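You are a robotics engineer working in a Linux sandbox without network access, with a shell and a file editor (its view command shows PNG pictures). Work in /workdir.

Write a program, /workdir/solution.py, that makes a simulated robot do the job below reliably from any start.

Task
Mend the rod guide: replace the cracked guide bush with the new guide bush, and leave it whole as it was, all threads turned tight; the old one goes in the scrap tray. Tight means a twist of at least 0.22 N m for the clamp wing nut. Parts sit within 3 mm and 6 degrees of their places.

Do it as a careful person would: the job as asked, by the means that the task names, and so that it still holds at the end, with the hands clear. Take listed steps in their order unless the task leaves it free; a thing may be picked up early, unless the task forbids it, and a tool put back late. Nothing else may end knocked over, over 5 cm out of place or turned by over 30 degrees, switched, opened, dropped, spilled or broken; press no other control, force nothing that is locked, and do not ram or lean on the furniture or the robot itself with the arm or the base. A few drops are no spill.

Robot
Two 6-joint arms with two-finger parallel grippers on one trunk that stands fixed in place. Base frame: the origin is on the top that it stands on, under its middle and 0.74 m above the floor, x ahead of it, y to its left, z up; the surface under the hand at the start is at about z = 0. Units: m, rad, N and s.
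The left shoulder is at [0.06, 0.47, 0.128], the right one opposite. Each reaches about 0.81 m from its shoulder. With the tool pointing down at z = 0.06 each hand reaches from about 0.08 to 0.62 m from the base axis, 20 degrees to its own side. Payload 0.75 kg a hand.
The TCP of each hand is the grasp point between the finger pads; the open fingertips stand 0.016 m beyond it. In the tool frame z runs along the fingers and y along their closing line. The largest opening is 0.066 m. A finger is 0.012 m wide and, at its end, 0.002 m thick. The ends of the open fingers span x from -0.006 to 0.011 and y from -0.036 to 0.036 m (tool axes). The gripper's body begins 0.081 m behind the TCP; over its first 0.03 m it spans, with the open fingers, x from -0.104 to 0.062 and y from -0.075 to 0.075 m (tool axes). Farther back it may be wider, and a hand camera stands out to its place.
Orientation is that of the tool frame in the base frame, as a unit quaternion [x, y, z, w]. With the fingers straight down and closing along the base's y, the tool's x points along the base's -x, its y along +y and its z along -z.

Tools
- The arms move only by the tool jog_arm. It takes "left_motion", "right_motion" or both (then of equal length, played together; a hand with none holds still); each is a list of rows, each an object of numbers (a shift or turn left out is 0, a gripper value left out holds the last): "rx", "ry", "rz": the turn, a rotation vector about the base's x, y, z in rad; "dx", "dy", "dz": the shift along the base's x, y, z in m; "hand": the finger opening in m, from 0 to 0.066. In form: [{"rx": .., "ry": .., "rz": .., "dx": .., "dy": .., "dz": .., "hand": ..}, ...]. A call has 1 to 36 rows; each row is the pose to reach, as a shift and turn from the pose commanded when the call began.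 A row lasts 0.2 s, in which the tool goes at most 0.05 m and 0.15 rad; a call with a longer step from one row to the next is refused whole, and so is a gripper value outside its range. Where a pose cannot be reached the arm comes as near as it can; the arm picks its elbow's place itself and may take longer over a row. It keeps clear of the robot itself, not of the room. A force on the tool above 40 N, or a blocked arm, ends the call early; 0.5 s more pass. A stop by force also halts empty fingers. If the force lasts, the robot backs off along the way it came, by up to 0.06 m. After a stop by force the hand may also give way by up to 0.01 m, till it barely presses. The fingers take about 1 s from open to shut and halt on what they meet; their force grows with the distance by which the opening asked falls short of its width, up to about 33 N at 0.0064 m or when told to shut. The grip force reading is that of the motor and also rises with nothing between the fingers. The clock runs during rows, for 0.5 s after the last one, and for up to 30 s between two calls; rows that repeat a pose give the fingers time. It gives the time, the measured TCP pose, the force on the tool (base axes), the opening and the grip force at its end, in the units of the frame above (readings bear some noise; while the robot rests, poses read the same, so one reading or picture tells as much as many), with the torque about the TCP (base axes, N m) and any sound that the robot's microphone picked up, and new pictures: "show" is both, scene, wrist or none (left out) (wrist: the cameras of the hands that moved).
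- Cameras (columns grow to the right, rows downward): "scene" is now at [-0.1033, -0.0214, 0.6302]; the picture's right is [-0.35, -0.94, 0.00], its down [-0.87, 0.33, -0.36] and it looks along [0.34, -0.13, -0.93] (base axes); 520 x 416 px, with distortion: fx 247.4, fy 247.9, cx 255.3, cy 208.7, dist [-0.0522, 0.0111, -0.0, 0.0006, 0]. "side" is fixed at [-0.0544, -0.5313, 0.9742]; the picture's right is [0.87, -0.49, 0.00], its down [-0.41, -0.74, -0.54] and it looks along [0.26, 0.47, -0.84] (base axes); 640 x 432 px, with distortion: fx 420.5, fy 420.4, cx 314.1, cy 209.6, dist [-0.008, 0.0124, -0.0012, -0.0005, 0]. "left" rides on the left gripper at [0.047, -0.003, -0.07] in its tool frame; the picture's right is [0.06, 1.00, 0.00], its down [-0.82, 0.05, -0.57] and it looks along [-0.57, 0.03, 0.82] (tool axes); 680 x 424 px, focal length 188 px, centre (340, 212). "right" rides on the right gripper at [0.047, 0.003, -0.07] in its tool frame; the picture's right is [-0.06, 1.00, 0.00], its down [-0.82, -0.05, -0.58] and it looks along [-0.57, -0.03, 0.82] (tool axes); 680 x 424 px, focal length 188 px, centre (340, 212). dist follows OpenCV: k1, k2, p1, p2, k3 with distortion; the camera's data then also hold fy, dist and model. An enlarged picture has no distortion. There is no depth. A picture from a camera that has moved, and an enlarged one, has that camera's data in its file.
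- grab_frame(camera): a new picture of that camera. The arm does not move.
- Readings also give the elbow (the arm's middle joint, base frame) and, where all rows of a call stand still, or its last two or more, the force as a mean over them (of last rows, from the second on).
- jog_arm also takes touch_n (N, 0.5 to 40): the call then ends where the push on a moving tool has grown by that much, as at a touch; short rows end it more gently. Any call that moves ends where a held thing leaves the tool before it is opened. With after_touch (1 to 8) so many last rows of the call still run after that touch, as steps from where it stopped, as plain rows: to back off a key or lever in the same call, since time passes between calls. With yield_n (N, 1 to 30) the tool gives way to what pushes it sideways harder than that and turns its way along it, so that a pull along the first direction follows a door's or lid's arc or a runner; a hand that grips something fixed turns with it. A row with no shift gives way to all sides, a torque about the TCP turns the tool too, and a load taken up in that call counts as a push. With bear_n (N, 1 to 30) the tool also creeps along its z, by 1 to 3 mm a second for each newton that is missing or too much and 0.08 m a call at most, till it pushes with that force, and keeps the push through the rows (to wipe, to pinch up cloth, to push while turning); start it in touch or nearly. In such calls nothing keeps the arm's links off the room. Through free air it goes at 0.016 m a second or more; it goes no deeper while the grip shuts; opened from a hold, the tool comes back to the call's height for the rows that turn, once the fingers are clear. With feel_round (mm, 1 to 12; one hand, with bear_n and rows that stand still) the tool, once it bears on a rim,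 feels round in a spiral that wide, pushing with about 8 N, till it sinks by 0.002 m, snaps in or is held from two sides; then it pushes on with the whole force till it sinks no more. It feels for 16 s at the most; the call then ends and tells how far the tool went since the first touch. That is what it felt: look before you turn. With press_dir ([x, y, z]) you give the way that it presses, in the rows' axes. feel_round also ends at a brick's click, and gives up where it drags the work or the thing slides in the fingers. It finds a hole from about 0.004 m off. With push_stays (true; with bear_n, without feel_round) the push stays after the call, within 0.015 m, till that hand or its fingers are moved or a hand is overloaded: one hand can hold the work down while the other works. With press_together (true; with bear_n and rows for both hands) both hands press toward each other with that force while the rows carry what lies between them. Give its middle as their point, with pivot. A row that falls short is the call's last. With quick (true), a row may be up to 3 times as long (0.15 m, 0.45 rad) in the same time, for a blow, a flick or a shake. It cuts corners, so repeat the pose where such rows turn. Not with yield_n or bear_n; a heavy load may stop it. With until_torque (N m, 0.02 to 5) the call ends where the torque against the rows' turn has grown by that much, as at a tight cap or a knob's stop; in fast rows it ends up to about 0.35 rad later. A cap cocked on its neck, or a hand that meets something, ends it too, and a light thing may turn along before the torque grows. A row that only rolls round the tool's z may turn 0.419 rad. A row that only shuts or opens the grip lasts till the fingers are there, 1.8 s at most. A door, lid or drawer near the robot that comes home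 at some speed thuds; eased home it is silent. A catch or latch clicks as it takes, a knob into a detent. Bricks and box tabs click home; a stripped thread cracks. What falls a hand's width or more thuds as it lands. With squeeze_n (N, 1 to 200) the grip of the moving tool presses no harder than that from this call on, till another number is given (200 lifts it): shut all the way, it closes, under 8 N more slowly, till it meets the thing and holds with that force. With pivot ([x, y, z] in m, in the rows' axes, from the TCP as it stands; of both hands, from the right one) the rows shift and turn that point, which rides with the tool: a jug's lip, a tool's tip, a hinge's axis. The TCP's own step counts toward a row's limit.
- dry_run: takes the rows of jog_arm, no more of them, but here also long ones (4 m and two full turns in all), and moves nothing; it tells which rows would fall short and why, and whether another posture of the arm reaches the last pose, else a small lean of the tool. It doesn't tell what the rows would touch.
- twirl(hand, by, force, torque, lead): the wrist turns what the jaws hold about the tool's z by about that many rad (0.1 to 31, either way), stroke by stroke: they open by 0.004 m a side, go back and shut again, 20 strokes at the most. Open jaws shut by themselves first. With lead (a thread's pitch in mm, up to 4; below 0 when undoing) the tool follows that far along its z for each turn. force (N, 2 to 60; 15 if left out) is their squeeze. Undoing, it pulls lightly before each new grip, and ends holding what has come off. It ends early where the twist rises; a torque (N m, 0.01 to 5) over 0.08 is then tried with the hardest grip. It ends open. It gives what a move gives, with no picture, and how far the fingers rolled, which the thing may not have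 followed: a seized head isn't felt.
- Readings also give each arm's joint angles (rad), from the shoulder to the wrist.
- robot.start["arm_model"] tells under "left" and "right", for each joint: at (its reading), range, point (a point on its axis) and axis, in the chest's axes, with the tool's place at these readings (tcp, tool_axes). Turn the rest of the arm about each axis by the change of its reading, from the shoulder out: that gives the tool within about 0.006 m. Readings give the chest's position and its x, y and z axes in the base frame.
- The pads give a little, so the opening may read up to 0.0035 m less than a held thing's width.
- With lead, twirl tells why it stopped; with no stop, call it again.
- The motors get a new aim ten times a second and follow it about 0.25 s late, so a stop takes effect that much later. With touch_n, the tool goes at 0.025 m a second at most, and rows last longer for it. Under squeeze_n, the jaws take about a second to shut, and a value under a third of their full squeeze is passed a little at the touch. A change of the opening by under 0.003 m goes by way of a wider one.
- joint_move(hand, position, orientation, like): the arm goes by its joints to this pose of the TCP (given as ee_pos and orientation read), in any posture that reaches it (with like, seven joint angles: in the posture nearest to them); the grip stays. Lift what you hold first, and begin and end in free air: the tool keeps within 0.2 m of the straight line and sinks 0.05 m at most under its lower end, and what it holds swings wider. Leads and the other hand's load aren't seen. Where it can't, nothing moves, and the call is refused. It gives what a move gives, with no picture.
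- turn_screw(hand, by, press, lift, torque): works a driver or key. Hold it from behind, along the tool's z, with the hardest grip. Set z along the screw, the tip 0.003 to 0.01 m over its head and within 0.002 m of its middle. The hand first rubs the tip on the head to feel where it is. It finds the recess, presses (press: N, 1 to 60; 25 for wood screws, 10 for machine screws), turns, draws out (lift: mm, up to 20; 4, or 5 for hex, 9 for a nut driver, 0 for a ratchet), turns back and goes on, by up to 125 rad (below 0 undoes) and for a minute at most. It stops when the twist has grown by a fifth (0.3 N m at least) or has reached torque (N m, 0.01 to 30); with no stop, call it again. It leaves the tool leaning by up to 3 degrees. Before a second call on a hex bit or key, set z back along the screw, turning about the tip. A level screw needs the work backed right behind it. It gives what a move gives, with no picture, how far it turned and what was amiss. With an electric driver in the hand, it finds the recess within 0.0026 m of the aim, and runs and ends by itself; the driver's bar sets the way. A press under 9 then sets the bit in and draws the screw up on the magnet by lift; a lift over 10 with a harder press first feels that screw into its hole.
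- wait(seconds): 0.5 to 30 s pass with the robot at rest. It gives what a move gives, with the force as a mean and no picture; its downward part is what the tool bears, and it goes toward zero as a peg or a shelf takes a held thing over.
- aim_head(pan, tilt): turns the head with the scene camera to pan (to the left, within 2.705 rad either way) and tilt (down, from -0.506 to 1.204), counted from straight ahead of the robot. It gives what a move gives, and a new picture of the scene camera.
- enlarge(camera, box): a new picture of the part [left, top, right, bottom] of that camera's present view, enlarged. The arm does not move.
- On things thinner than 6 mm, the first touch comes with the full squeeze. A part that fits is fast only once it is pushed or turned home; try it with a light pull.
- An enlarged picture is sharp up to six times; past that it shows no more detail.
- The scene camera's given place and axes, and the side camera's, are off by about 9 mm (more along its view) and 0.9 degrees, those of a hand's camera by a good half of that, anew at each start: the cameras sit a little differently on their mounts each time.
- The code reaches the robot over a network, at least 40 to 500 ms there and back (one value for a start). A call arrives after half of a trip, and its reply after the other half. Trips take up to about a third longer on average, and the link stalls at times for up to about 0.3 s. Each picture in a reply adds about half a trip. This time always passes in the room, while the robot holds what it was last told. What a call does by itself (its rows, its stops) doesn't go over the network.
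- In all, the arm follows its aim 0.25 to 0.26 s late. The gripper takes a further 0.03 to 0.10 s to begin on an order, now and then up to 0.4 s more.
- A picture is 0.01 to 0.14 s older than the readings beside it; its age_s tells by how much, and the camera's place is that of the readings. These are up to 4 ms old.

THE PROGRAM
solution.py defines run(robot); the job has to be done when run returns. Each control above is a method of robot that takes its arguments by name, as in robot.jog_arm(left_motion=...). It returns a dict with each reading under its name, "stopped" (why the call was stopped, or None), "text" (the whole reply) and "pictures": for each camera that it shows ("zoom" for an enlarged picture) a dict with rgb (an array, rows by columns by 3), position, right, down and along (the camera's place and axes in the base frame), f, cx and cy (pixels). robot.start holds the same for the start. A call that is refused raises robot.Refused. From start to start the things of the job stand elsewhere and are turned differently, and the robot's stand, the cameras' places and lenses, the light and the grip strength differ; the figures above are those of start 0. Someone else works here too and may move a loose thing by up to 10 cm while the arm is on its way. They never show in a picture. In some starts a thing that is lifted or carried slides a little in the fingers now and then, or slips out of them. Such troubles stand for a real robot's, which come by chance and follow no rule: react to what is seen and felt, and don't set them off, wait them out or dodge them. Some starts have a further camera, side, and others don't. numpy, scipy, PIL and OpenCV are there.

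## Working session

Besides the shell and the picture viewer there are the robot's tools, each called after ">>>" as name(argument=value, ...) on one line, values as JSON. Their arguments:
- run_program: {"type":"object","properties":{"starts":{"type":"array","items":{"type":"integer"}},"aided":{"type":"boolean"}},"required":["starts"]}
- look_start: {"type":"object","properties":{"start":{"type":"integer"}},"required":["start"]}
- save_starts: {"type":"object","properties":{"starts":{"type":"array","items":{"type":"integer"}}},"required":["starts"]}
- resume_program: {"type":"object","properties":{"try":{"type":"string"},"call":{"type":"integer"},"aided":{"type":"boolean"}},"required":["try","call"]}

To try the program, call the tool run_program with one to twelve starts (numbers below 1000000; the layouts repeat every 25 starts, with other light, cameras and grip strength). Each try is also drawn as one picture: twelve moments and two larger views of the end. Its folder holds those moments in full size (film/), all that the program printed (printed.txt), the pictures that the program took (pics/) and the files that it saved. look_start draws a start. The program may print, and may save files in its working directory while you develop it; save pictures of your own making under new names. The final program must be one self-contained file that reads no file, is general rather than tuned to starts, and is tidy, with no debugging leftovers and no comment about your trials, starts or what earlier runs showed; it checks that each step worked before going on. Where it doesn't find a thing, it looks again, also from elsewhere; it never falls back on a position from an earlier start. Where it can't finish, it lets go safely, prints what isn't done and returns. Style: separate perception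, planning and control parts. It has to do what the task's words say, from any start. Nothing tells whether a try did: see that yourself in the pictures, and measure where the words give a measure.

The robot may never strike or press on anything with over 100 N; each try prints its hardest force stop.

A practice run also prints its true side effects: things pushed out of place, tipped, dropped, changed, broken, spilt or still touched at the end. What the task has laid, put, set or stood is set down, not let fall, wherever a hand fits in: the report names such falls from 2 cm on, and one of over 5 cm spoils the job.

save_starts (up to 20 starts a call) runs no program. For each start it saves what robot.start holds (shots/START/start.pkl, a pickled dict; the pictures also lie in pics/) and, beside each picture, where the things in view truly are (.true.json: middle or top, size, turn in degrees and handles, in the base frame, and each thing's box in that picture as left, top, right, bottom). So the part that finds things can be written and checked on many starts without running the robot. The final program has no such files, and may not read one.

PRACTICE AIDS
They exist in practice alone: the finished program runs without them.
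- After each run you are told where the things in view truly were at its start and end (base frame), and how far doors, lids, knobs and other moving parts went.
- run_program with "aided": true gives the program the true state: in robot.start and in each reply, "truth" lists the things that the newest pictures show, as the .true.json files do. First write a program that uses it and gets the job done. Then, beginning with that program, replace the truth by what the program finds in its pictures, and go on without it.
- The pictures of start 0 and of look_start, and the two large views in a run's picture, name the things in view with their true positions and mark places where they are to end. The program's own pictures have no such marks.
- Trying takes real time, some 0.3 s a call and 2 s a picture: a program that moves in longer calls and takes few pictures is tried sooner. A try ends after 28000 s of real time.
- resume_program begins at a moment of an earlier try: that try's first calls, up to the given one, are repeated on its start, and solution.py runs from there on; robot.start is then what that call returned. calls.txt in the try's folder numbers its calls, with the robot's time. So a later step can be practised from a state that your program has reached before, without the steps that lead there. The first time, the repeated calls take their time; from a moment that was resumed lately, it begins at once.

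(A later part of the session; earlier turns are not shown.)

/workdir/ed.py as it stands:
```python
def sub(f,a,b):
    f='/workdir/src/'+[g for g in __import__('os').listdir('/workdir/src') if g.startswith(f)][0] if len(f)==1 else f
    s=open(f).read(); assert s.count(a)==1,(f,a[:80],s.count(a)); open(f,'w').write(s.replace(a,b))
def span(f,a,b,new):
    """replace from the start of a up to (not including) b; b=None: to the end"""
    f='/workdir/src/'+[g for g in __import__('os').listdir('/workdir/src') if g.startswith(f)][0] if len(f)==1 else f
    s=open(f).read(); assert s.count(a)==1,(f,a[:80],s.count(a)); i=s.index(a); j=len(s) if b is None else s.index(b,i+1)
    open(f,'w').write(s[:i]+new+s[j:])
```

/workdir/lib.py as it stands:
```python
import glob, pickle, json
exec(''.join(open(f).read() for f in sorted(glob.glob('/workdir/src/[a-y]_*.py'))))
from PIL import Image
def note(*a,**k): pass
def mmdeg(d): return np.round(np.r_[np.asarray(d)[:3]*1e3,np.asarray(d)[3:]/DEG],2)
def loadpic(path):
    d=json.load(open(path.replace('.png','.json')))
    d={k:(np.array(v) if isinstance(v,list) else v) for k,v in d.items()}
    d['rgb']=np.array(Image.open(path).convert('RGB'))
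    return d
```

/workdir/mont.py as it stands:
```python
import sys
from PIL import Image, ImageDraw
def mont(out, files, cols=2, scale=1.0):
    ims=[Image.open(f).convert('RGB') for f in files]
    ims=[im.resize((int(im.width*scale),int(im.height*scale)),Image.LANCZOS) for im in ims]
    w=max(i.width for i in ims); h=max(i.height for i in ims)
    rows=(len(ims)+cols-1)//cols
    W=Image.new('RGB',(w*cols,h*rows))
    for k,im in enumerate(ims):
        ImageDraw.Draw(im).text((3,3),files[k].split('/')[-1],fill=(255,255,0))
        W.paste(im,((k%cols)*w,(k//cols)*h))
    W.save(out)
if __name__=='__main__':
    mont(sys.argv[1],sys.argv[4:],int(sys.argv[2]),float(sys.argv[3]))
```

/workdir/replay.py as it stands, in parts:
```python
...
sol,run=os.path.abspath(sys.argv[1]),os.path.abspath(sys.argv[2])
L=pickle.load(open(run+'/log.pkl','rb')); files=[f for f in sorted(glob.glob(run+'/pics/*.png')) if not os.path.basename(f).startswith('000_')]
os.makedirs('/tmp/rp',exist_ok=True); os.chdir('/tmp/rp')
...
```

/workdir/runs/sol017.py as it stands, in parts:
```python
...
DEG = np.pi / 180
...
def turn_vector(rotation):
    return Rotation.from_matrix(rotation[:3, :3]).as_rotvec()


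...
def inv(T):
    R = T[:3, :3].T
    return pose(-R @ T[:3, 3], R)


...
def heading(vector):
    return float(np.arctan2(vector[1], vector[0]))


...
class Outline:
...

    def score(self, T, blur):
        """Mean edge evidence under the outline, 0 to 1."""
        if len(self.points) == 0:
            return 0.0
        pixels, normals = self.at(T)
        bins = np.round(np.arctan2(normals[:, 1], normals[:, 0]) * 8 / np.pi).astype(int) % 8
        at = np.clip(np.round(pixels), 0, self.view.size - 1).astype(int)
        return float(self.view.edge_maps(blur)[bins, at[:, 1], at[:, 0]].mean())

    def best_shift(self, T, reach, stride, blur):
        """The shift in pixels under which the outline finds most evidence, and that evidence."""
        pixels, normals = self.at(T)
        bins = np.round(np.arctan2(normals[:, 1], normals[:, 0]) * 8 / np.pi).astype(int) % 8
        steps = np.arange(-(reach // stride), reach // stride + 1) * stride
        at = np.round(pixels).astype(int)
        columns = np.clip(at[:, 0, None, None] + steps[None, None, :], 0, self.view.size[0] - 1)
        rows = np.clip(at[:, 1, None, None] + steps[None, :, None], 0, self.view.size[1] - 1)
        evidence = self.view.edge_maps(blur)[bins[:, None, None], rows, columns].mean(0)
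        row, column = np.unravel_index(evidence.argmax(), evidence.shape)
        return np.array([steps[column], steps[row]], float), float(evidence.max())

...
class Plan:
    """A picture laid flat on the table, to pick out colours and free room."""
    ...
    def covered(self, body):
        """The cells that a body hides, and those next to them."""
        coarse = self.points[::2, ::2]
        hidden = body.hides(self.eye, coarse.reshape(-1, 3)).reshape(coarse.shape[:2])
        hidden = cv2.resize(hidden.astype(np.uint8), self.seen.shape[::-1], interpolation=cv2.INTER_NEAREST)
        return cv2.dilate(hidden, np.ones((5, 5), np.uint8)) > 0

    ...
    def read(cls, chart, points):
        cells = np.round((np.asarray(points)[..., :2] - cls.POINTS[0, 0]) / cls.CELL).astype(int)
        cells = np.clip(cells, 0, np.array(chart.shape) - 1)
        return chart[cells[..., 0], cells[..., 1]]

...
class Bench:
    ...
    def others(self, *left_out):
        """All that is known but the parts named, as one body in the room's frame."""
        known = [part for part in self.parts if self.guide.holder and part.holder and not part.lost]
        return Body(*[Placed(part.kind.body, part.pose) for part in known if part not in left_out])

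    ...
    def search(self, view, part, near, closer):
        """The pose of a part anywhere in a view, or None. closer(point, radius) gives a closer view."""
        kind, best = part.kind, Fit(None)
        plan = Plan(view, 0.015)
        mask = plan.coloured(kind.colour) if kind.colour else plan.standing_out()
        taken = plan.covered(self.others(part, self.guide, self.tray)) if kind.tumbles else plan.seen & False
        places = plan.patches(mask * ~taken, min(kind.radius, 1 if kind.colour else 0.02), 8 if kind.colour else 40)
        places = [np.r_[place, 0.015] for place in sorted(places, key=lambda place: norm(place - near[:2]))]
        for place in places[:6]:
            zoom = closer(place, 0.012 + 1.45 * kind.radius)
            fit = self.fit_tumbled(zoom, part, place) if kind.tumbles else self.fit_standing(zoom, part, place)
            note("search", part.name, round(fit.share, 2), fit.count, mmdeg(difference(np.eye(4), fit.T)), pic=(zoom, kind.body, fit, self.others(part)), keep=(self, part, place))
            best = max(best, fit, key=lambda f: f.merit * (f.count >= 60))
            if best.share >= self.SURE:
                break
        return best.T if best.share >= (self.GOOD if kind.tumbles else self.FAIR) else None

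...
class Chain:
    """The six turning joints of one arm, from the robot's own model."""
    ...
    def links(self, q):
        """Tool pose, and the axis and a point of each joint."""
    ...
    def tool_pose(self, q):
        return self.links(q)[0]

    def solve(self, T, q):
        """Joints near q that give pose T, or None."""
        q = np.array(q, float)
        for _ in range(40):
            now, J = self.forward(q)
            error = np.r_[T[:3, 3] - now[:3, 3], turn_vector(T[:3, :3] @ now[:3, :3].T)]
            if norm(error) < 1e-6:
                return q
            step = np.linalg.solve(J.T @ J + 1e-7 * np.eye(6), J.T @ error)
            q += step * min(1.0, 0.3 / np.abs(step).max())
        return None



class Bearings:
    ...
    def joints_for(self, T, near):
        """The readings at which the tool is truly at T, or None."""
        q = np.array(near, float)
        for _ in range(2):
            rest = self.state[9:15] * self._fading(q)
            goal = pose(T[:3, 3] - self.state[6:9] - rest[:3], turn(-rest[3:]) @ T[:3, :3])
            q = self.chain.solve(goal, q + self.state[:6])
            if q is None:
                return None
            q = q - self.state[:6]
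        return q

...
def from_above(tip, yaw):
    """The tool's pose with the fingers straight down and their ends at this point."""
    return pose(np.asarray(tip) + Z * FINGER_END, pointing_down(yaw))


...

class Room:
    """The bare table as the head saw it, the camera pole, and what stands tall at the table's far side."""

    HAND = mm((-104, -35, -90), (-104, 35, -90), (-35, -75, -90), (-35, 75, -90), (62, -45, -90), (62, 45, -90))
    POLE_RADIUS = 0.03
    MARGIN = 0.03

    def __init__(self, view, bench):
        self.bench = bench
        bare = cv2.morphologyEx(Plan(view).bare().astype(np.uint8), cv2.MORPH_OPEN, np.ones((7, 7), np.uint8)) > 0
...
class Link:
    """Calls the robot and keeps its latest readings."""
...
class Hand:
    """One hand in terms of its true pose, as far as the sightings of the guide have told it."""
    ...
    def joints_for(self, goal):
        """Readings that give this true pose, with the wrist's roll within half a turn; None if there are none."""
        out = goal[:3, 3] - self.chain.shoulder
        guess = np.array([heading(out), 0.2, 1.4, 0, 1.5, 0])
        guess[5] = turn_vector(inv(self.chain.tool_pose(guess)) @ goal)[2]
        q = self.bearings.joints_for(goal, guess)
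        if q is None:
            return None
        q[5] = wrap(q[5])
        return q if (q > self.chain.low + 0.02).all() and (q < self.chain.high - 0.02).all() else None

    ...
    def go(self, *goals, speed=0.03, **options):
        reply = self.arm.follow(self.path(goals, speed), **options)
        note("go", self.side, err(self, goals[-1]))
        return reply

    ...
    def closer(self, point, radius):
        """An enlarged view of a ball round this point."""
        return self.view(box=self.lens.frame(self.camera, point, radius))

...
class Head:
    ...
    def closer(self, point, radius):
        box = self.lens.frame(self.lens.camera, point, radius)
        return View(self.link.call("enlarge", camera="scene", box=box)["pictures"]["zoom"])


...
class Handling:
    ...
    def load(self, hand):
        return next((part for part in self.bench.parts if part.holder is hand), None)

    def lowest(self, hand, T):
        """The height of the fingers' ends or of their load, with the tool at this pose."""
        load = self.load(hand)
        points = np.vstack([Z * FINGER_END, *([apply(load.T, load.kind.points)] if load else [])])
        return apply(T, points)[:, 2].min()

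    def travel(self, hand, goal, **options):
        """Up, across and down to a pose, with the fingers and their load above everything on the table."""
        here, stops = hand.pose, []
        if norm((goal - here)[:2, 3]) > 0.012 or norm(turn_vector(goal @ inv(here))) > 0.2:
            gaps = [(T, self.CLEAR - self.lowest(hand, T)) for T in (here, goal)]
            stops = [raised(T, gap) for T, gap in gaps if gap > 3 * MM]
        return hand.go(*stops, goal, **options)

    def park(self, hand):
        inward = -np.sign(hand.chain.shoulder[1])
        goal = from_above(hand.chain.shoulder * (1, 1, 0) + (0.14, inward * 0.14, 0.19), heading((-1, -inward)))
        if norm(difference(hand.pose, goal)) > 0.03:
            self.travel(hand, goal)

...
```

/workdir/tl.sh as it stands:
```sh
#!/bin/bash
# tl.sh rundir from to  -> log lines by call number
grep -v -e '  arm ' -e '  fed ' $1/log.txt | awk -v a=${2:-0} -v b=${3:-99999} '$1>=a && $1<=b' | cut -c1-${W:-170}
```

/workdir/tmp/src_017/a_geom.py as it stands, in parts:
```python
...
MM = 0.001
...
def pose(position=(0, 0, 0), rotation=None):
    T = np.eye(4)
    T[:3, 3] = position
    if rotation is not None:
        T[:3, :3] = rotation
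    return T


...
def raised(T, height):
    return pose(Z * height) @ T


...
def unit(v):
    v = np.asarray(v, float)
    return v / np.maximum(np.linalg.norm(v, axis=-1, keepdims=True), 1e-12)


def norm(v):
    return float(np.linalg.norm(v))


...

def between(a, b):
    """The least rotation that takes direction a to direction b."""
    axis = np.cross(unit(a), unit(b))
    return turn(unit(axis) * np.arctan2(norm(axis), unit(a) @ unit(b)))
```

View /workdir/runs/017_start2/film.png

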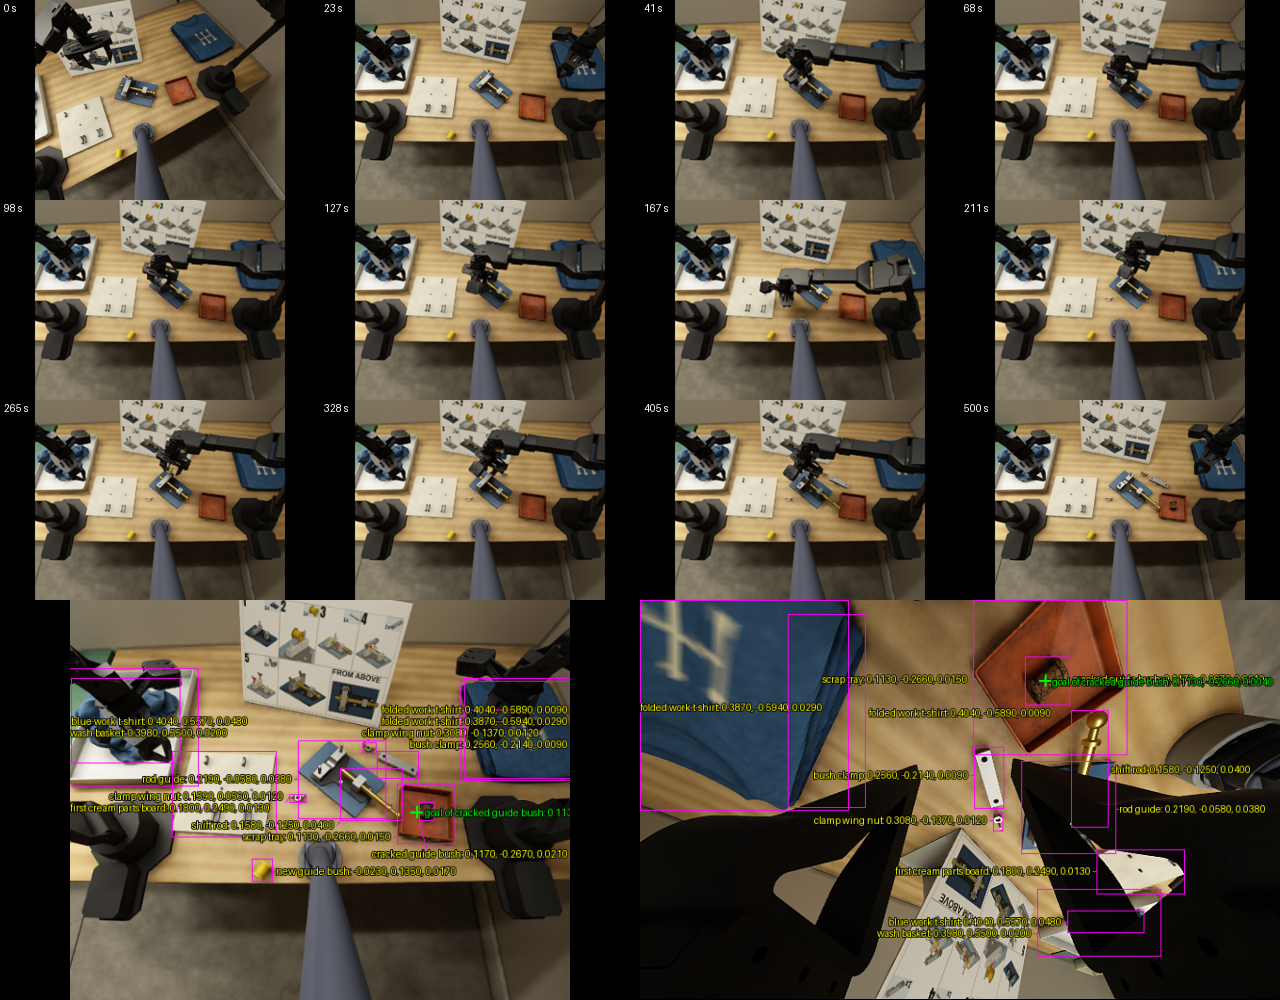

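```bash
cd /workdir && ls -la --time-style=full-iso runs/017_start25/log.txt runs/017_start28/log.txt runs/017_start2/log.txt runs/017_start10/log.txt | cut -c30-; python3 - <<'EOF'
from lib import *
np.set_printoptions(linewidth=200,suppress=True,precision=3)
S=pickle.load(open('shots/2/start.pkl','rb'))
class R: start=S
for side in('left','right'):
    h=Hand(Link(R),side); print(side,h.chain.low,h.chain.high,h.chain.shoulder)
    for yaw in range(0,360,45):
        T=from_above((-0.023,0.135,0.025),yaw*DEG); out=T[:3,3]-h.chain.shoulder
        guess=np.array([heading(out),0.2,1.4,0,1.5,0]); guess[5]=turn_vector(inv(h.chain.tool_pose(guess))@T)[2]
        print(yaw,h.chain.solve(T,guess))
EOF
grep -B8 -A8 TROUBLE runs/017_start28/log.txt | grep -v '  arm' | cut -c1-170
```

```text
4 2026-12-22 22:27:50.900919115 +0000 runs/017_start10/log.txt
8 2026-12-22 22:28:58.708922357 +0000 runs/017_start2/log.txt
3 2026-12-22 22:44:07.548965805 +0000 runs/017_start25/log.txt
0 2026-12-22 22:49:57.949790329 +0000 runs/017_start28/log.txt
left [-3.054 -1.815  0.035 -3.054 -1.833 -3.054] [3.054 1.222 3.107 3.054 2.199 3.054] [0.06  0.47  0.128]
0 [-4.47   0.144  2.053 -0.001  0.946 -1.329]
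45 [-4.47   0.144  2.053 -0.     0.946 -6.827]
90 [-4.47   0.144  2.053  0.     0.946 -6.042]
135 [-4.47   0.144  2.053  0.001  0.946  1.026]
180 [-4.47   0.143  2.053  0.001  0.945  1.812]
225 [-4.47   0.143  2.053  0.001  0.945 -3.686]
270 [-4.47   0.143  2.053 -0.     0.944 -2.9  ]
315 [-4.469  0.144  2.053 -0.001  0.945 -2.114]
right [-3.054 -1.815  0.035 -3.054 -1.833 -3.054] [3.054 1.222 3.107 3.054 2.199 3.054] [ 0.06  -0.47   0.128]
0 None
45 None
90 None
135 None
180 None
225 None
270 None
315 None
350 ===== 10 screw the second wing nut tight 823.6
350 grasps [inf 0 inf inf inf inf inf inf inf inf inf inf 1.04 1.06]
350 grasps [inf inf inf inf inf inf inf inf inf inf inf inf inf inf]
350 grasps [inf 0 inf inf inf inf inf inf inf inf inf inf 1.04 1.06]
351 go right [-2.19 -0.94 -1.18 -0.29 0.24 0.14]
351 sight 0.78 165 [-0.56 -1.83 1.39 0.22 0.48 0.25]
352 measure wing nut 0.15 45 [15.55 10.92 16.02 -2.35 10.91 14.26]
352 TROUBLE the wing nut is not where it was
355 go right [0.53 0.39 -0.34 -0.32 0.09 -0.13]
356 go right [3.16 -1.46 0.87 -0.12 -0.17 -0.47]
356 sight 0.92 184 [-0.94 1.2 -1 -0.24 0.02 -0.2]
357 go right [0.15 -0.54 1.1 0.41 -0.03 -0.21]
357 sight 0.79 161 [0.97 -0.03 -0.21 -0.2 -0.41 -0.02]
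```

```bash
cd /workdir && python3 - <<'EOF'
from lib import *
np.set_printoptions(linewidth=200,suppress=True,precision=3)
S=pickle.load(open('shots/2/start.pkl','rb'))
for side in('left','right'):
    c=Chain(S,side); print(side,c.axes,c.at)
EOF
W=230 ./tl.sh runs/017_start28 349 385; grep truth runs/017_start28/log.txt | tail -4 | cut -c1-330
```

```text
left [[ 0.     0.    -1.   ]
 [ 0.889  0.457  0.   ]
 [ 0.889  0.457  0.   ]
 [-0.441  0.857 -0.267]
 [ 0.889  0.457 -0.   ]
 [ 0.012 -0.022  1.   ]] [1.096 0.568 0.733 0.    1.866 1.088]
right [[ 0.     0.     1.   ]
 [-0.262  0.965  0.   ]
 [-0.262  0.965  0.   ]
 [ 0.93   0.253  0.265]
 [-0.262  0.965 -0.   ]
 [-0.019 -0.006 -1.   ]] [ 0.265 -0.123  1.425 -0.     1.859  0.261]
349 go right [2.67 1.59 0.19 0.15 -0.37 0.03]
349 sight 0.85 244 [0.29 0.14 -0.14 -0.33 -0.06 0.06]
350 measure wing nut 0.83 276 [0 0.36 -0.64 0.52 -0.7 29.76]
350 nut at [-0.31 -0.18 58.36 1.16 0.14 150.4]
350 truth [('new guide', -40, -1, 42, -179, 7), ('shift rod', 17, 0, 42, 1, 0), ('bush clam', -41, -1, 51, 1, 0), ('clamp win', -40, -42, 71, 151, 0), ('clamp win', 182, -124, 12, 165, 0), ('cracked g', 296, -104, 21, 85, 8)]
350 ===== 10 screw the second wing nut tight 823.6
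350 grasps [inf 0 inf inf inf inf inf inf inf inf inf inf 1.04 1.06]
350 grasps [inf inf inf inf inf inf inf inf inf inf inf inf inf inf]
350 grasps [inf 0 inf inf inf inf inf inf inf inf inf inf 1.04 1.06]
351 go right [-2.19 -0.94 -1.18 -0.29 0.24 0.14]
351 sight 0.78 165 [-0.56 -1.83 1.39 0.22 0.48 0.25]
352 measure wing nut 0.15 45 [15.55 10.92 16.02 -2.35 10.91 14.26]
352 TROUBLE the wing nut is not where it was
355 go right [0.53 0.39 -0.34 -0.32 0.09 -0.13]
356 go right [3.16 -1.46 0.87 -0.12 -0.17 -0.47]
356 sight 0.92 184 [-0.94 1.2 -1 -0.24 0.02 -0.2]
357 go right [0.15 -0.54 1.1 0.41 -0.03 -0.21]
357 sight 0.79 161 [0.97 -0.03 -0.21 -0.2 -0.41 -0.02]
358 search wing nut 0.47 161 [147.02 -133.92 63.19 35.52 88.9 17.73]
359 search wing nut 0.88 22 [220.09 -109.44 21.44 -64.42 69.58 61.27]
360 search wing nut 0.78 191 [69.43 -162.58 -1.48 -0.07 0.21 61.59]
361 search wing nut 0.66 27 [142.93 -249.49 23.97 59.82 -80.81 -65.7]
362 search wing nut 0.58 85 [187.46 31.3 6.49 -6.43 11.05 75.25]
363 search wing nut 1.0 16 [240.52 -56.66 21.3 83.5 -128.38 61.86]
363 grasps [inf 0 inf inf inf inf inf inf inf inf inf inf 1.03 1.07]
363 grasps [inf inf inf inf inf inf inf inf inf inf inf inf inf inf]
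363 grasps [inf 0 inf inf inf inf inf inf inf inf inf inf 1.03 1.07]
364 go right [-0.58 -0.33 -1.09 -0.15 0.08 0.12]
364 sight 0.88 94 [0.44 -1.1 1.46 -0.8 0.05 -0.13]
365 measure wing nut 0.81 233 [1.28 0.66 1.39 0.85 -0.37 -0.3]
366 go right [-0.18 0.01 -1.19 -0.11 0.17 0.11]
367 sight 0.96 72 [1.09 -1.43 0.26 -0.75 -0.06 -0.16]
368 measure wing nut 0.87 389 [-0.82 -0.02 0.33 -0.8 0.83 0.2]
369 seize wing nut True ([2.5, 6.5, 0.1], [-0.11, 0.07, 0.1], 0.0166, 33.3)
370 go right [-0.08 0.18 1.38 0.17 -0.08 -0.24]
371 go right [0.82 1.61 1.6 0.44 -0.06 -0.12]
371 feed -1.6 -0.0 ([-0.5, -0.1, -0.5], [0.06, -0.07, -0.07], 0.0166, 32.8)
372 measure wing nut 0.85 315 [1.06 -0.57 -0.25 0.97 -1.93 -0.38]
372 held wing nut [-0.46 -0.06 1.01 0.15 -1.02 -0.45] 16.6
373 go right [0.9 -0.77 6.37 0.6 -0.33 -0.09]
373 sight 0.88 85 [-1.31 -0.04 -0.94 -0.28 0.06 0]
374 measure wing nut 0.88 325 [-0 0.05 -0.14 0.15 0.16 0.14]
374 held wing nut [-0.46 -0.01 0.87 0.3 -0.86 -0.31] 16.6
375 go right [1.76 0.84 -1.59 0.24 -0.2 0.27]
375 sight 0.8 90 [0.68 -0.02 -0.44 -0.03 -0.37 0.29]
376 measure wing nut 0.89 324 [0.07 -0.03 -0.03 -0.18 -0.22 -0.18]
376 held wing nut [-0.38 -0.04 0.84 0.12 -1.09 -0.49] 16.6
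377 trim [0.43 -0.18 -1.44 0.09 -0.04 -0.03]
378 go right [-0.68 -0.99 -3.09 -0.27 0.33 -0.06]
379 go right [-0.78 -0.03 -1.65 -0.03 0.14 0.02]
380 go right [-0.51 -0.13 0.54 -0 0.06 -0.05]
381 go right [-0.42 -0.03 5.09 0.17 -0.02 0.02]
382 feed -0.9 -6.0 ([-4.8, -7.8, -1.7], [0.09, 0.04, 0.05], 0.0166, 32.9)
384 go right [1.38 0.8 -0.64 0.16 -0.12 -0.16]
384 sight 0.89 118 [0.97 -0.22 -0.33 -0.61 0.07 -0.21]
385 measure wing nut 0.9 394 [0.6 -1.02 0.16 -0.04 -0.47 -0.03]
385 inserted wing nut [0.84 -0.54 -0.58 -0.06 -0.74 -0.06]
251 truth [('new guide', -40, -1, 42, -179, 4), ('shift rod', 17, 0, 42, 1, 0), ('bush clam', -41, -1, 51, 1, 0), ('clamp win', -50, -119, 12, -166, 0), ('clamp win', 182, -124, 12, 165, 0), ('cracked g', 296, -104, 21, 85, 8)]
350 truth [('new guide', -40, -1, 42, -179, 7), ('shift rod', 17, 0, 42, 1, 0), ('bush clam', -41, -1, 51, 1, 0), ('clamp win', -40, -42, 71, 151, 0), ('clamp win', 182, -124, 12, 165, 0), ('cracked g', 296, -104, 21, 85, 8)]
457 truth [('new guide', -40, -1, 42, -179, 8), ('shift rod', 17, 0, 42, 1, 0), ('bush clam', -41, -1, 51, 1, 0), ('clamp win', -40, -42, 71, 151, 0), ('clamp win', -40, 41, 71, 95, 0), ('cracked g', 296, -104, 21, 85, 8)]
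460 truth [('new guide', -40, -1, 42, -179, 8), ('shift rod', 17, 0, 42, 1, 0), ('bush clam', -41, -1, 51, 1, 0), ('clamp win', -40, -42, 71, 151, 0), ('clamp win', -40, 41, 71, 95, 0), ('cracked g', 296, -104, 21, 85, 8)]
```

```bash
cd /workdir && cat > hist.py <<'EOF'
"""hist.py rundir word : calls at which the true pose of matching things changed"""
import pickle,sys,numpy as np
L=pickle.load(open(sys.argv[1]+'/log.pkl','rb')); last={}; lo,hi=(int(sys.argv[3]),int(sys.argv[4])) if len(sys.argv)>3 else (0,99999); prev=None
for i,(n,k,r) in enumerate(L):
    s=sorted((t['name'][:12],tuple(np.round(np.array(t['centre'])*1e3).astype(int).tolist()),t['yaw'],t.get('tilt')) for t in r.get('truth') or [] if sys.argv[2] in t['name'] and 'centre' in t)
    new=[x for x in s if not any(x[0]==y[0] and np.abs(np.subtract(x[1],y[1])).max()<4 and abs((x[3] or 0)-(y[3] or 0))<15 for y in last.get('a',[]))]
    if new:
        last['a']=(last.get('a',[])+new)[-4:]
        if lo<=i<=hi: print(i,n,new)
EOF
python3 hist.py runs/017_start28 nut 100 365; python3 mont.py tmp/m.png 3 0.6 runs/017_start28/f352_* runs/017_start28/f358_* runs/017_start28/f359_* runs/017_start28/f360_* runs/017_start28/f362_* runs/017_start28/f363_*
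```

```text
109 jog_arm [('clamp wing n', (285, 0, 79), 152.0, 1)]
110 jog_arm [('clamp wing n', (285, 1, 84), 152.0, 1)]
111 jog_arm [('clamp wing n', (286, 1, 88), 151.0, 1)]
112 jog_arm [('clamp wing n', (132, 48, 12), 90.0, 0), ('clamp wing n', (286, 2, 93), 151.0, 1)]
113 jog_arm [('clamp wing n', (286, 1, 98), 151.0, 1)]
115 jog_arm [('clamp wing n', (139, -168, 23), 61.0, 1)]
117 jog_arm [('clamp wing n', (141, -169, 18), 60.0, 1)]
118 jog_arm [('clamp wing n', (132, 48, 12), 90.0, 0), ('clamp wing n', (140, -169, 12), 60.0, 2)]
212 jog_arm [('clamp wing n', (71, -176, 12), 61.0, 0)]
260 jog_arm [('clamp wing n', (132, 49, 20), 90.0, 0)]
262 jog_arm [('clamp wing n', (202, 20, 104), 77.0, 2)]
264 jog_arm [('clamp wing n', (203, 19, 94), 77.0, 1)]
266 jog_arm [('clamp wing n', (204, 21, 88), 77.0, 1)]
267 jog_arm [('clamp wing n', (71, -176, 12), 61.0, 0), ('clamp wing n', (203, 19, 82), 77.0, 1)]
268 jog_arm [('clamp wing n', (203, 20, 78), 77.0, 0)]
293 jog_arm [('clamp wing n', (203, 20, 74), -18.0, 0)]
```

View /workdir/tmp/m.png

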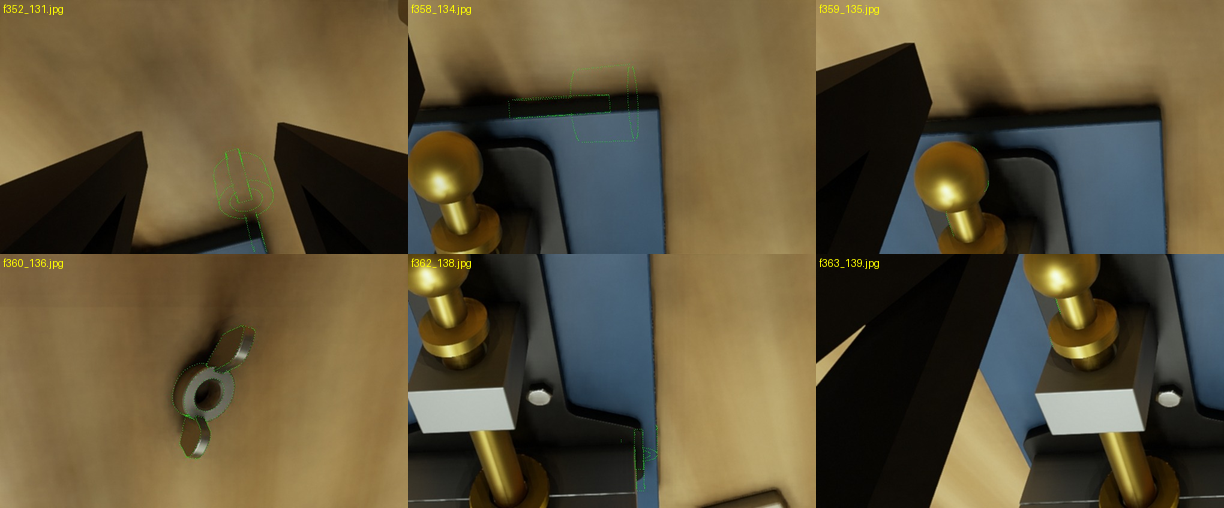

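```bash
cd /workdir && W=150 ./tl.sh runs/017_start28 203 216; python3 - <<'EOF'
import pickle
L=pickle.load(open('runs/017_start28/log.pkl','rb'))
for i in range(196,216):
    n,k,r=L[i]; print(i,n,r.get('time_s'),r.get('right_ee_pos'),r.get('left_ee_pos'),[(t['centre'],t['yaw']) for t in r.get('truth') or [] if 'nut' in t['name']])
EOF
```

```text
203 go left [-0.59 -0.39 -0.42 0.07 0.08 0.08]
204 go left [-0.76 -0.07 -0.05 0.1 0.06 -0.12]
205 go left [-0.1 0.12 1.69 0.09 0.01 0.1]
206 go left [-0.08 -0.75 6.32 -0.17 -0.14 -0.04]
207 feed 0.3 -6.0 ([-2.5, 6.6, 0.0], [0.2, 0.1, 0.03], 0.035, 32.3)
209 go left [0.46 -1.49 0.31 -0.02 0.08 0.08]
209 sight 0.91 327 [-0.31 -0.11 -0.47 -0.06 0.09 -0.05]
210 measure new bush 0.95 356 [-2.18 -2.05 -1.82 4.18 0.08 -0.2]
210 inserted new bush [0.29 -0.2 0 -0 -0.34 -0.25]
210 truth [('new guide', -39, 0, 42, -180, 2), ('shift rod', 91, 1, 40, 0, 3), ('bush clam', 129, 119, 9, 44, 0), ('clamp win', -50, -119, 12, -166, 0
210 ===== 7 push the rod home 529.4
211 go left [0.97 -0.78 -1.47 -0.05 0.12 0.23]
211 grasps [0.02 inf]
212 go right [-0.93 0.25 2.4 0.15 -0.12 0.18]
212 sight 0.84 189 [1.03 -0.52 -0.96 -0.11 -0.24 -0]
213 measure rod 0.94 261 [-0.68 -0.91 -0.22 0 0.02 -0.17]
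214 go right [-0.16 0.15 0.5 0.14 0.01 -0.03]
215 sight 0.86 174 [-1.08 -0.78 -0.64 -0.11 0.2 -0.16]
216 measure rod 0.91 193 [0.09 0.71 -0.06 0 -0.21 0.12]
196 jog_arm 502.0 [0.2019, -0.3508, 0.2079] [0.2215, 0.1354, 0.0643] [([0.132, 0.048, 0.012], 90.0), ([0.141, -0.166, 0.012], 60.0)]
197 enlarge None None None [([0.132, 0.048, 0.012], 90.0), ([0.141, -0.166, 0.012], 60.0)]
198 jog_arm 509.0 [0.2018, -0.3509, 0.208] [0.2422, 0.0079, 0.1019] [([0.132, 0.048, 0.012], 90.0), ([0.141, -0.166, 0.012], 60.0)]
199 enlarge None None None [([0.132, 0.048, 0.012], 90.0), ([0.141, -0.166, 0.012], 60.0)]
200 jog_arm 512.3 [0.2018, -0.3509, 0.208] [0.2431, 0.0074, 0.0883] [([0.132, 0.048, 0.012], 90.0), ([0.141, -0.166, 0.012], 60.0)]
201 enlarge None None None [([0.132, 0.048, 0.012], 90.0), ([0.141, -0.166, 0.012], 60.0)]
202 jog_arm 515.4 [0.2018, -0.3509, 0.208] [0.2423, 0.007, 0.0824] [([0.132, 0.048, 0.012], 90.0), ([0.141, -0.166, 0.012], 60.0)]
203 jog_arm 517.5 [0.2018, -0.3509, 0.2081] [0.2426, 0.0069, 0.0773] [([0.132, 0.048, 0.012], 90.0), ([0.141, -0.166, 0.012], 60.0)]
204 jog_arm 519.6 [0.2017, -0.3509, 0.2081] [0.2424, 0.0072, 0.0719] [([0.132, 0.048, 0.012], 90.0), ([0.141, -0.166, 0.012], 60.0)]
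205 jog_arm 521.8 [0.2017, -0.3509, 0.2081] [0.2428, 0.0073, 0.068] [([0.132, 0.048, 0.012], 90.0), ([0.141, -0.166, 0.012], 60.0)]
206 jog_arm 523.9 [0.2017, -0.3509, 0.2082] [0.243, 0.0068, 0.0671] [([0.132, 0.048, 0.012], 90.0), ([0.141, -0.166, 0.012], 60.0)]
207 jog_arm 525.2 [0.2017, -0.3509, 0.2082] [0.243, 0.0064, 0.0693] [([0.132, 0.048, 0.012], 90.0), ([0.141, -0.166, 0.012], 60.0)]
208 jog_arm 526.7 [0.2017, -0.351, 0.2082] [0.2442, 0.0048, 0.0687] [([0.132, 0.048, 0.012], 90.0), ([0.141, -0.166, 0.012], 60.0)]
209 jog_arm 529.4 [0.2017, -0.351, 0.2082] [0.2443, 0.0031, 0.1043] [([0.132, 0.048, 0.012], 90.0), ([0.141, -0.166, 0.012], 60.0)]
210 enlarge None None None [([0.132, 0.048, 0.012], 90.0), ([0.141, -0.166, 0.012], 60.0)]
211 jog_arm 535.5 [0.2016, -0.351, 0.2083] [0.195, 0.309, 0.2074] [([0.132, 0.048, 0.012], 90.0), ([0.141, -0.166, 0.012], 60.0)]
212 jog_arm 539.5 [0.1975, -0.2166, 0.0843] [0.195, 0.3089, 0.2074] [([0.132, 0.048, 0.012], 90.0), ([0.071, -0.176, 0.012], 61.0)]
213 enlarge None None None [([0.132, 0.048, 0.012], 90.0), ([0.071, -0.176, 0.012], 61.0)]
214 jog_arm 543.1 [0.1984, -0.2133, 0.0471] [0.195, 0.3088, 0.2074] [([0.132, 0.048, 0.012], 90.0), ([0.071, -0.176, 0.012], 61.0)]
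215 grab_frame None None None [([0.132, 0.048, 0.012], 90.0), ([0.071, -0.176, 0.012], 61.0)]
```

```bash
cd /workdir && cat > tmp/e3.py <<'EOF'
from ed import *
span('l','        out = goal[:3, 3] - self.chain.shoulder','        if q is None:\n            return None\n        q[5]','''        q = self.bearings.joints_for(goal, self.chain.guess(goal))
''')
sub('g','''    def solve(self, T, q):''','''    def guess(self, T):
        """Joints with the elbow up and the tool pointing down, turned toward pose T."""
        q = np.array([self.axes[0, 2] * heading(T[:3, 3] - self.shoulder), 0.2, 1.4, 0, 1.5, 0])
        now, axes, _ = self.links(q)
        q[5] = axes[5] @ turn_vector(T @ inv(now))
        return q

    def solve(self, T, q):''')
span('m','        here, stops = hand.pose, []','    def park(','''        here, stops = hand.pose, []
        if norm((goal - here)[:2, 3]) > 0.012 or norm(turn_vector(goal @ inv(here))) > 0.2:
            start, end = (raised(T, max(self.CLEAR - self.lowest(hand, T), 0)) for T in (here, goal))
            stops = [start] * (norm(start - here) > 3 * MM) + detour(start, end) + [end] * (norm(end - goal) > 3 * MM)
        return hand.go(*stops, goal, **options)

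''')
sub('i','''class Room:
''','''def detour(start, end):
    """A pose by which the hand goes round the camera pole, turned as it is at the nearer end; none if not needed."""
    near, far = sorted((start, end), key=lambda T: norm(T[:2, 3]))
    way = (far - near)[:3, 3]
    closest = near[:3, 3] + way * np.clip(-(near[:2, 3] @ way[:2]) / (way[:2] @ way[:2] + 1e-9), 0, 1)
    if norm(closest[:2]) > min(0.15, norm(near[:2, 3]) - 0.005):
        return []
    return [pose(np.r_[0.16 * unit(closest[:2]), closest[2]], near[:3, :3])]


class Room:
''')
span('f','        places = [np.r_[place, 0.015] for place in sorted','            zoom = closer(','''        busy = plan.covered(self.others(*(p for p in self.parts if p not in (self.guide, self.tray) or p is part)))
        places.sort(key=lambda place: norm(place - near[:2]) + 0.15 * Plan.read(busy, place))
        for place in (np.r_[place, 0.015] for place in places[:10]):
''')
span('d','    def score(self, T, blur):','    def best_shift','')
span('a','def between(a, b):',None,'')
s=open('/workdir/src/a_geom.py').read().rstrip()+'\n'; open('/workdir/src/a_geom.py','w').write(s)
EOF
PYTHONPATH=. python3 tmp/e3.py && python3 build.py && python3 chk.py && python3 - <<'EOF'
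from lib import *
np.set_printoptions(linewidth=200,suppress=True,precision=3)
S=pickle.load(open('shots/2/start.pkl','rb'))
class R: start=S
for side in('left','right'):
    h=Hand(Link(R),side)
    for yaw in range(0,360,90):
        T=from_above((-0.023,0.135 if side=='left' else -.135,0.025),yaw*DEG); print(side,yaw,h.chain.guess(T),h.joints_for(T))
print(detour(pose((-.02,.13,.1)),pose((.24,-.03,.1))),detour(pose((.2,.13,.1)),pose((.24,-.03,.1))))
EOF
python3 build.py dev1.py runs/017_start2/cp_5.pkl; tail -3 runs/017_start2/calls.txt | cut -c1-200;  sed -n 183,186p runs/017_start2/calls.txt | cut -c1-150
```

```text
unknown names []
unknown attrs ['Refused']
unused []
long lines [(374, 125), (665, 122), (1114, 126), (1118, 122), (1350, 122), (1743, 123), (1939, 122)]
1961 lines
left 0 [ 1.813  0.2    1.4    0.     1.5   -1.329] [ 1.814  0.144  2.053 -0.001  0.946 -1.329]
left 90 [1.813 0.2   1.4   0.    1.5   0.241] [1.813 0.144 2.053 0.    0.946 0.241]
left 180 [1.813 0.2   1.4   0.    1.5   1.812] [1.814 0.143 2.053 0.001 0.945 1.812]
left 270 [ 1.813  0.2    1.4    0.     1.5   -2.9  ] [ 1.814  0.143  2.053 -0.     0.944 -2.9  ]
right 0 [ 1.814  0.2    1.4    0.     1.5   -1.328] [ 1.814  0.144  2.052 -0.001  0.946 -1.327]
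right 90 [ 1.814  0.2    1.4    0.     1.5   -2.898] [ 1.814  0.144  2.053 -0.     0.945 -2.899]
right 180 [1.814 0.2   1.4   0.    1.5   1.814] [1.813 0.144 2.052 0.001 0.945 1.813]
right 270 [1.814 0.2   1.4   0.    1.5   0.243] [1.814 0.145 2.051 0.    0.946 0.242]
[array([[1.   , 0.   , 0.   , 0.084],
       [0.   , 1.   , 0.   , 0.136],
       [0.   , 0.   , 1.   , 0.1  ],
       [0.   , 0.   , 0.   , 1.   ]])] []
resume at call 183
206 497.7 s jog_arm
207 498.9 s jog_arm
208 500.2 s jog_arm
183 443.3 s enlarge
184 445.7 s jog_arm
185 446.9 s jog_arm
186 450.7 s jog_arm
```

>>> resume_program(try="017_start2", call=183, aided=true)

```text
start 2: the program ran to its end; ended at 1046 s after 302 calls; force stops 0; side effects: none; picture: runs/018_start2/film.png
truly, at the start (base frame, m): rod guide middle [0.219, -0.058, 0.038], turned -132.0 degrees; new guide bush middle [-0.023, 0.135, 0.017], turned -34.0 degrees; shift rod middle [0.208, -0.07, 0.042], turned -132.0 degrees; bush clamp middle [0.246, -0.028, 0.051], turned -132.0 degrees; clamp wing nut middle [0.214, 0.0, 0.071], turned -132.0 degrees; clamp wing nut middle [0.277, -0.057, 0.071], turned -132.0 degrees; cracked guide bush middle [0.246, -0.028, 0.042], turned -132.0 degrees; scrap tray top [0.113, -0.266, 0.004], turned -99.0 degrees; rod guide leaflet middle [0.525, 0.006, 0.133], turned -105.0 degrees; first cream parts board middle [0.18, 0.249, 0.013], turned -93.0 degrees; folded work t-shirt middle [0.387, -0.594, 0.029], turned -89.0 degrees; folded work t-shirt middle [0.404, -0.589, 0.009], turned -91.0 degrees; scrap tray middle [0.113, -0.266, 0.015], turned -99.0 degrees
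truly, at the end (base frame, m): rod guide middle [0.219, -0.058, 0.038], turned -132.0 degrees; new guide bush middle [0.246, -0.028, 0.042], turned 48.0 degrees; shift rod middle [0.208, -0.071, 0.042], turned -132.0 degrees; bush clamp middle [0.246, -0.028, 0.051], turned -132.0 degrees; clamp wing nut middle [0.215, 0.0, 0.071], turned 68.0 degrees; clamp wing nut middle [0.277, -0.057, 0.071], turned -159.0 degrees; cracked guide bush middle [0.115, -0.257, 0.021], turned 171.0 degrees; scrap tray top [0.112, -0.256, 0.004], turned -99.0 degrees; first cream parts board middle [0.18, 0.249, 0.013], turned -93.0 degrees; scrap tray middle [0.112, -0.256, 0.015], turned -99.0 degrees; blue work t-shirt middle [0.404, 0.557, 0.048], its own corners (two of the hem, then the upper outer ends) [[0.42, 0.581, 0.071], [0.314, 0.531, 0.005], [0.39, 0.574, 0.005], [0.468, 0.44, 0.005]], the middle of its top edge [0.419, 0.512, 0.01], 13% lying open; wash basket middle [0.398, 0.55, 0.02], turned -90.0 degrees; folded work t-shirt middle [0.387, -0.594, 0.029], turned -89.0 degrees; folded work t-shirt middle [0.404, -0.589, 0.009], turned -91.0 degrees
done
```

```bash
cd /workdir && python3 hist.py runs/018_start2 tray; grep -c TROUBLE runs/018_start2/log.txt; W=170 ./tl.sh runs/018_start2 183 250
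```

```text
0 start [('scrap tray', (113, -266, 15), -99.0, 0)]
43 jog_arm [('scrap tray', (110, -260, 15), -98.0, 0)]
44 jog_arm [('scrap tray', (112, -256, 15), -99.0, 0)]
1
185 ===== 6 fit the new bush 443.3
185 grasps [inf inf inf inf inf inf inf inf inf inf inf inf]
185 grasps [inf 0.19 inf inf inf inf inf inf inf inf 1.17 1.25]
186 go right [-1.68 -0.19 -3.06 -0.56 0.53 -0.02]
187 go left [1.05 0.65 2.67 -0.31 -0.06 -0.05]
187 sight 0.93 252 [-36.08 -2.53 -4.22 -1 2.6 3.05]
188 go left [1.79 0.47 0.63 -0.28 -0.15 -0.11]
188 sight 0.94 257 [-0.04 1.76 0.02 0.04 0.28 0.06]
188 grasps [inf 0.19 inf inf inf inf inf inf inf inf 1.16 1.25]
189 go left [1.14 0.35 -0.84 0.36 -0.17 0.21]
189 sight 0.96 26 [-0.01 1.21 0.04 0.43 -0.08 0.01]
190 measure new bush 0.96 284 [1.18 9.69 -6.44 8.83 0.24 0.02]
190 grasps [inf 0.03 inf inf inf inf inf inf inf inf 1.07 1.05]
191 go left [0.62 1.08 1.04 -0.26 0.03 -0.11]
191 sight 0.96 22 [-0 1.02 0.33 0.42 -0.07 -0.01]
192 measure new bush 0.96 388 [0.06 -0.41 -0.07 -0.05 -0.03 -0.01]
193 go left [0.25 1.69 -0.71 0.34 -0.11 0.07]
194 sight 0.0 0 [0 0 0 0 0 0]
195 measure new bush 0.97 473 [-0.05 0.49 -0.16 -0 -0.13 -0.12]
196 trim [0.82 0.13 -0.25 0.16 -0.12 -0.05]
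197 seize new bush True ([-0.7, -2.2, -0.2], [-0.08, -0.04, 0.1], 0.0349, 32.8)
198 go left [0.64 1.52 -1.17 0.11 -0.02 0.05]
199 go left [0.51 1.04 -0.79 -0.17 -0.03 -0.11]
199 feed 0.8 -0.0 ([0.6, 1.2, -1.2], [-0.14, 0.09, -0.02], 0.0349, 33.3)
200 measure new bush 0.93 320 [0.27 0.21 0.38 0.78 0.3 0.02]
200 held new bush [0.18 -0.13 0.62 0 0.19 -0.05] 34.9
202 go left [0.45 -1.55 2.36 -0.32 -0.21 0.04]
202 sight 0.86 259 [1.93 0.18 0.21 0.69 0.26 -0.19]
203 measure new bush 0.95 401 [0.02 -0.01 -0.1 0.03 -0.13 0.01]
203 held new bush [0.21 -0.15 0.52 0 0.06 -0.04] 34.9
204 go left [0.43 2.09 0.16 0.1 0.2 0.14]
204 sight 0.86 274 [0.11 -0.33 0.02 0.07 0.05 -0]
205 measure new bush 0.96 406 [0.01 0.08 0.18 0.04 0.06 -0.02]
205 held new bush [0.21 -0.07 0.7 0 0.12 -0.06] 34.9
206 trim [0.25 0.01 0.55 -0.39 0.42 0.14]
207 go left [1.93 0.36 2.32 -0.23 -0.05 0.18]
208 go left [0.42 1.14 1.94 -0.05 -0.04 -0.01]
209 go left [0.82 -0.32 2.92 -0.28 -0.18 0]
210 go left [-0.24 -0.58 4.24 -0.56 0.06 0.05]
211 go left [0.07 0.04 7.1 -0.46 -0.11 0.06]
211 feed 1.1 -6.0 ([-0.8, -1.1, 3.2], [0.21, 0.06, -0.04], 0.0349, 32.6)
213 go left [0.28 -1.16 -2.48 -0.08 0.02 -0.04]
213 sight 0.88 288 [-0.28 0.14 0.1 -0.09 -0.1 -0.05]
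214 measure new bush 0.98 470 [-0.13 1.32 -0.07 0 -0.15 0.04]
214 inserted new bush [-0.36 0.64 0.86 -0 0.2 0.11]
214 truth [('new guide', -39, 0, 42, -180, 2), ('shift rod', 91, -1, 40, 0, 3), ('bush clam', 91, 132, 9, -78, 0), ('clamp win', -45, -121, 12, -138, 0), ('clamp win', -1
214 ===== 7 push the rod home 508.4
215 go left [0.56 -0.05 0.45 -0.04 -0.05 -0.16]
215 grasps [0.02 0.21]
216 go right [1.49 2.42 1.44 0.4 -0.21 0.12]
216 sight 0.84 179 [0.31 0 0.27 -0.02 -0.19 0.14]
217 measure rod 0.95 275 [-0.46 -0.03 -0.03 0 -0.1 0.18]
218 go right [-0.19 -0.13 2.49 0.19 0.13 0.01]
219 sight 0.81 161 [0.91 0.04 -0.34 0.1 -0.25 0]
220 measure rod 0.97 221 [0.18 0.03 0.16 0 -0.1 -0.03]
221 go right [0.08 0.93 2.59 0.48 0.05 0.04]
222 go right [0.23 0.92 2.46 0.39 -0.03 0.12]
223 go right [0.36 0.91 2.47 0.41 -0.13 0.09]
224 go right [0.22 1.06 2.36 0.36 -0.08 0.05]
225 go right [0.38 1.17 2.27 0.32 -0.24 0.09]
226 go right [0.36 1.44 2.27 0.44 -0.01 0.12]
227 go right [0.55 1.41 2.28 0.41 -0.13 0.06]
228 seize rod True ([0.7, -1.7, 10.5], [-0.34, -0.08, 0.03], 0.021, 32.6)
229 go right [-0.8 -2.2 -3.66 -0.64 0.3 0.19]
229 sight 0.8 115 [-0.17 -0.11 0.18 -0.04 -0.13 0.08]
229 rod [55.13 0.56 37.07 0.21 -0.69 0.16] ([-1.1, -5.1, -2.5], [0.09, -0.06, 0.01], 0.021, 33.9)
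230 go right [-2.09 -1.94 -3.95 -0.76 0.4 0.06]
230 sight 0.86 124 [-0.87 -0 0.08 0.29 -0.02 0.02]
230 rod [38.23 -0.22 36.52 0.2 -0.84 0.03] ([-1.2, -1.7, -0.3], [-0.11, 0.09, 0.11], 0.021, 32.9)
231 go right [-0.9 -1.09 -3.36 -0.74 0.25 0.1]
231 sight 0.72 89 [-0.79 0.46 -0.41 0.16 -0.08 -0.26]
231 rod [19.8 -0.23 37.49 0.3 -0.7 0.14] ([-0.1, 0.6, -0.5], [-0.17, 0.15, 0.02], 0.021, 32.8)
232 go right [-0.32 -0.1 -3.14 -0.41 0.29 0.12]
232 sight 0.76 118 [-0.21 -0.54 0.19 0.09 0.18 0.45]
232 rod [0.35 -0.02 37.96 0.03 -0.53 -0.13] ([1.1, 1.2, 0.6], [-0.14, 0.11, 0.11], 0.021, 32.9)
234 go right [0.91 -0.42 -2.92 -0.36 -0.06 0.06]
234 sight 0.91 235 [0.07 0.66 -0.45 0.13 0.08 -0.12]
235 measure rod 0.91 143 [-3.28 0.41 3.22 0.01 0.44 0.06]
235 rod at [-3.76 0.19 41.69 0 0.16 -0.1]
235 grasps [0.01 0.21]
236 go right [0.55 0.49 -0.24 0.2 -0.05 -0.17]
236 sight 0.88 230 [-0.13 0.08 -0.07 0.01 0.08 -0.07]
237 measure rod 0.86 189 [0.02 -0.08 0.38 -0 0.05 0.02]
238 go right [-0.3 -1.93 -2.53 -0.49 0.16 -0.19]
239 sight 0.83 230 [0.17 -0.03 0 0.11 -0.09 -0.06]
240 measure rod 0.85 157 [0.13 0.14 -0.05 0 -0.11 -0.1]
241 go right [0.92 0.27 -0.3 0.05 -0.11 0.05]
242 seize rod True ([-0.6, -0.2, 1.1], [0.1, -0.09, -0.06], 0.0209, 33.3)
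243 go right [1.14 0.69 0.13 -0.02 0.02 -0.05]
243 sight 0.75 119 [-0.47 0.05 0.49 0.06 0.18 -0.12]
243 rod [-0.95 0.5 41.92 -0 -0.06 -0.02] ([1.5, 3.7, 0.6], [-0.12, -0.02, 0.09], 0.0209, 32.8)
244 go right [0.74 0.54 -0.29 0.07 -0.09 -0.1]
244 sight 0.77 124 [0.12 0.07 0.17 0.02 0.17 -0.08]
244 rod [-1.02 0.33 41.89 0.02 0.1 -0.07] ([-0.3, 4.0, -0.4], [-0.17, 0.04, -0.03], 0.0209, 33.1)
245 go right [-0.41 -0.4 -0.3 -0.14 0.08 0.07]
245 sight 0.78 126 [0.16 -0.61 -0.05 -0.07 0.12 0.14]
245 rod [0.37 0.19 41.48 0.04 -0.16 0.05] ([0.4, 1.7, 0.3], [-0.1, 0.11, 0.03], 0.0209, 32.1)
247 go right [0.8 0.6 -1.51 -0.01 -0.1 -0.29]
247 sight 0.91 237 [0.01 0.85 -0.5 0.15 0.05 -0.04]
248 measure rod 0.9 191 [-0.29 0.53 0.56 -0 0.48 -0.05]
248 rod at [0.27 0.31 41.89 -0 0.23 0.14]
248 truth [('new guide', -39, 0, 42, -180, 8), ('shift rod', 17, 1, 42, 0, 0), ('bush clam', 91, 132, 9, -78, 0), ('clamp win', -45, -121, 12, -138, 0), ('clamp win', -1,
248 ===== 8 put the clamp on 573.3
248 grasps [inf 0 inf inf inf inf inf inf inf 1]
248 grasps [inf inf inf inf inf inf inf inf inf inf]
248 grasps [inf 0.02 inf inf inf inf inf inf inf 1]
249 go right [-0.57 -1.42 -1.87 -0.25 0.53 0.06]
249 sight 0.87 88 [-0.4 -0.96 -0.28 0.11 0.32 0.12]
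250 measure clamp 0.95 283 [-0.31 -0.03 -0.19 -0.04 1.08 -0.12]
```

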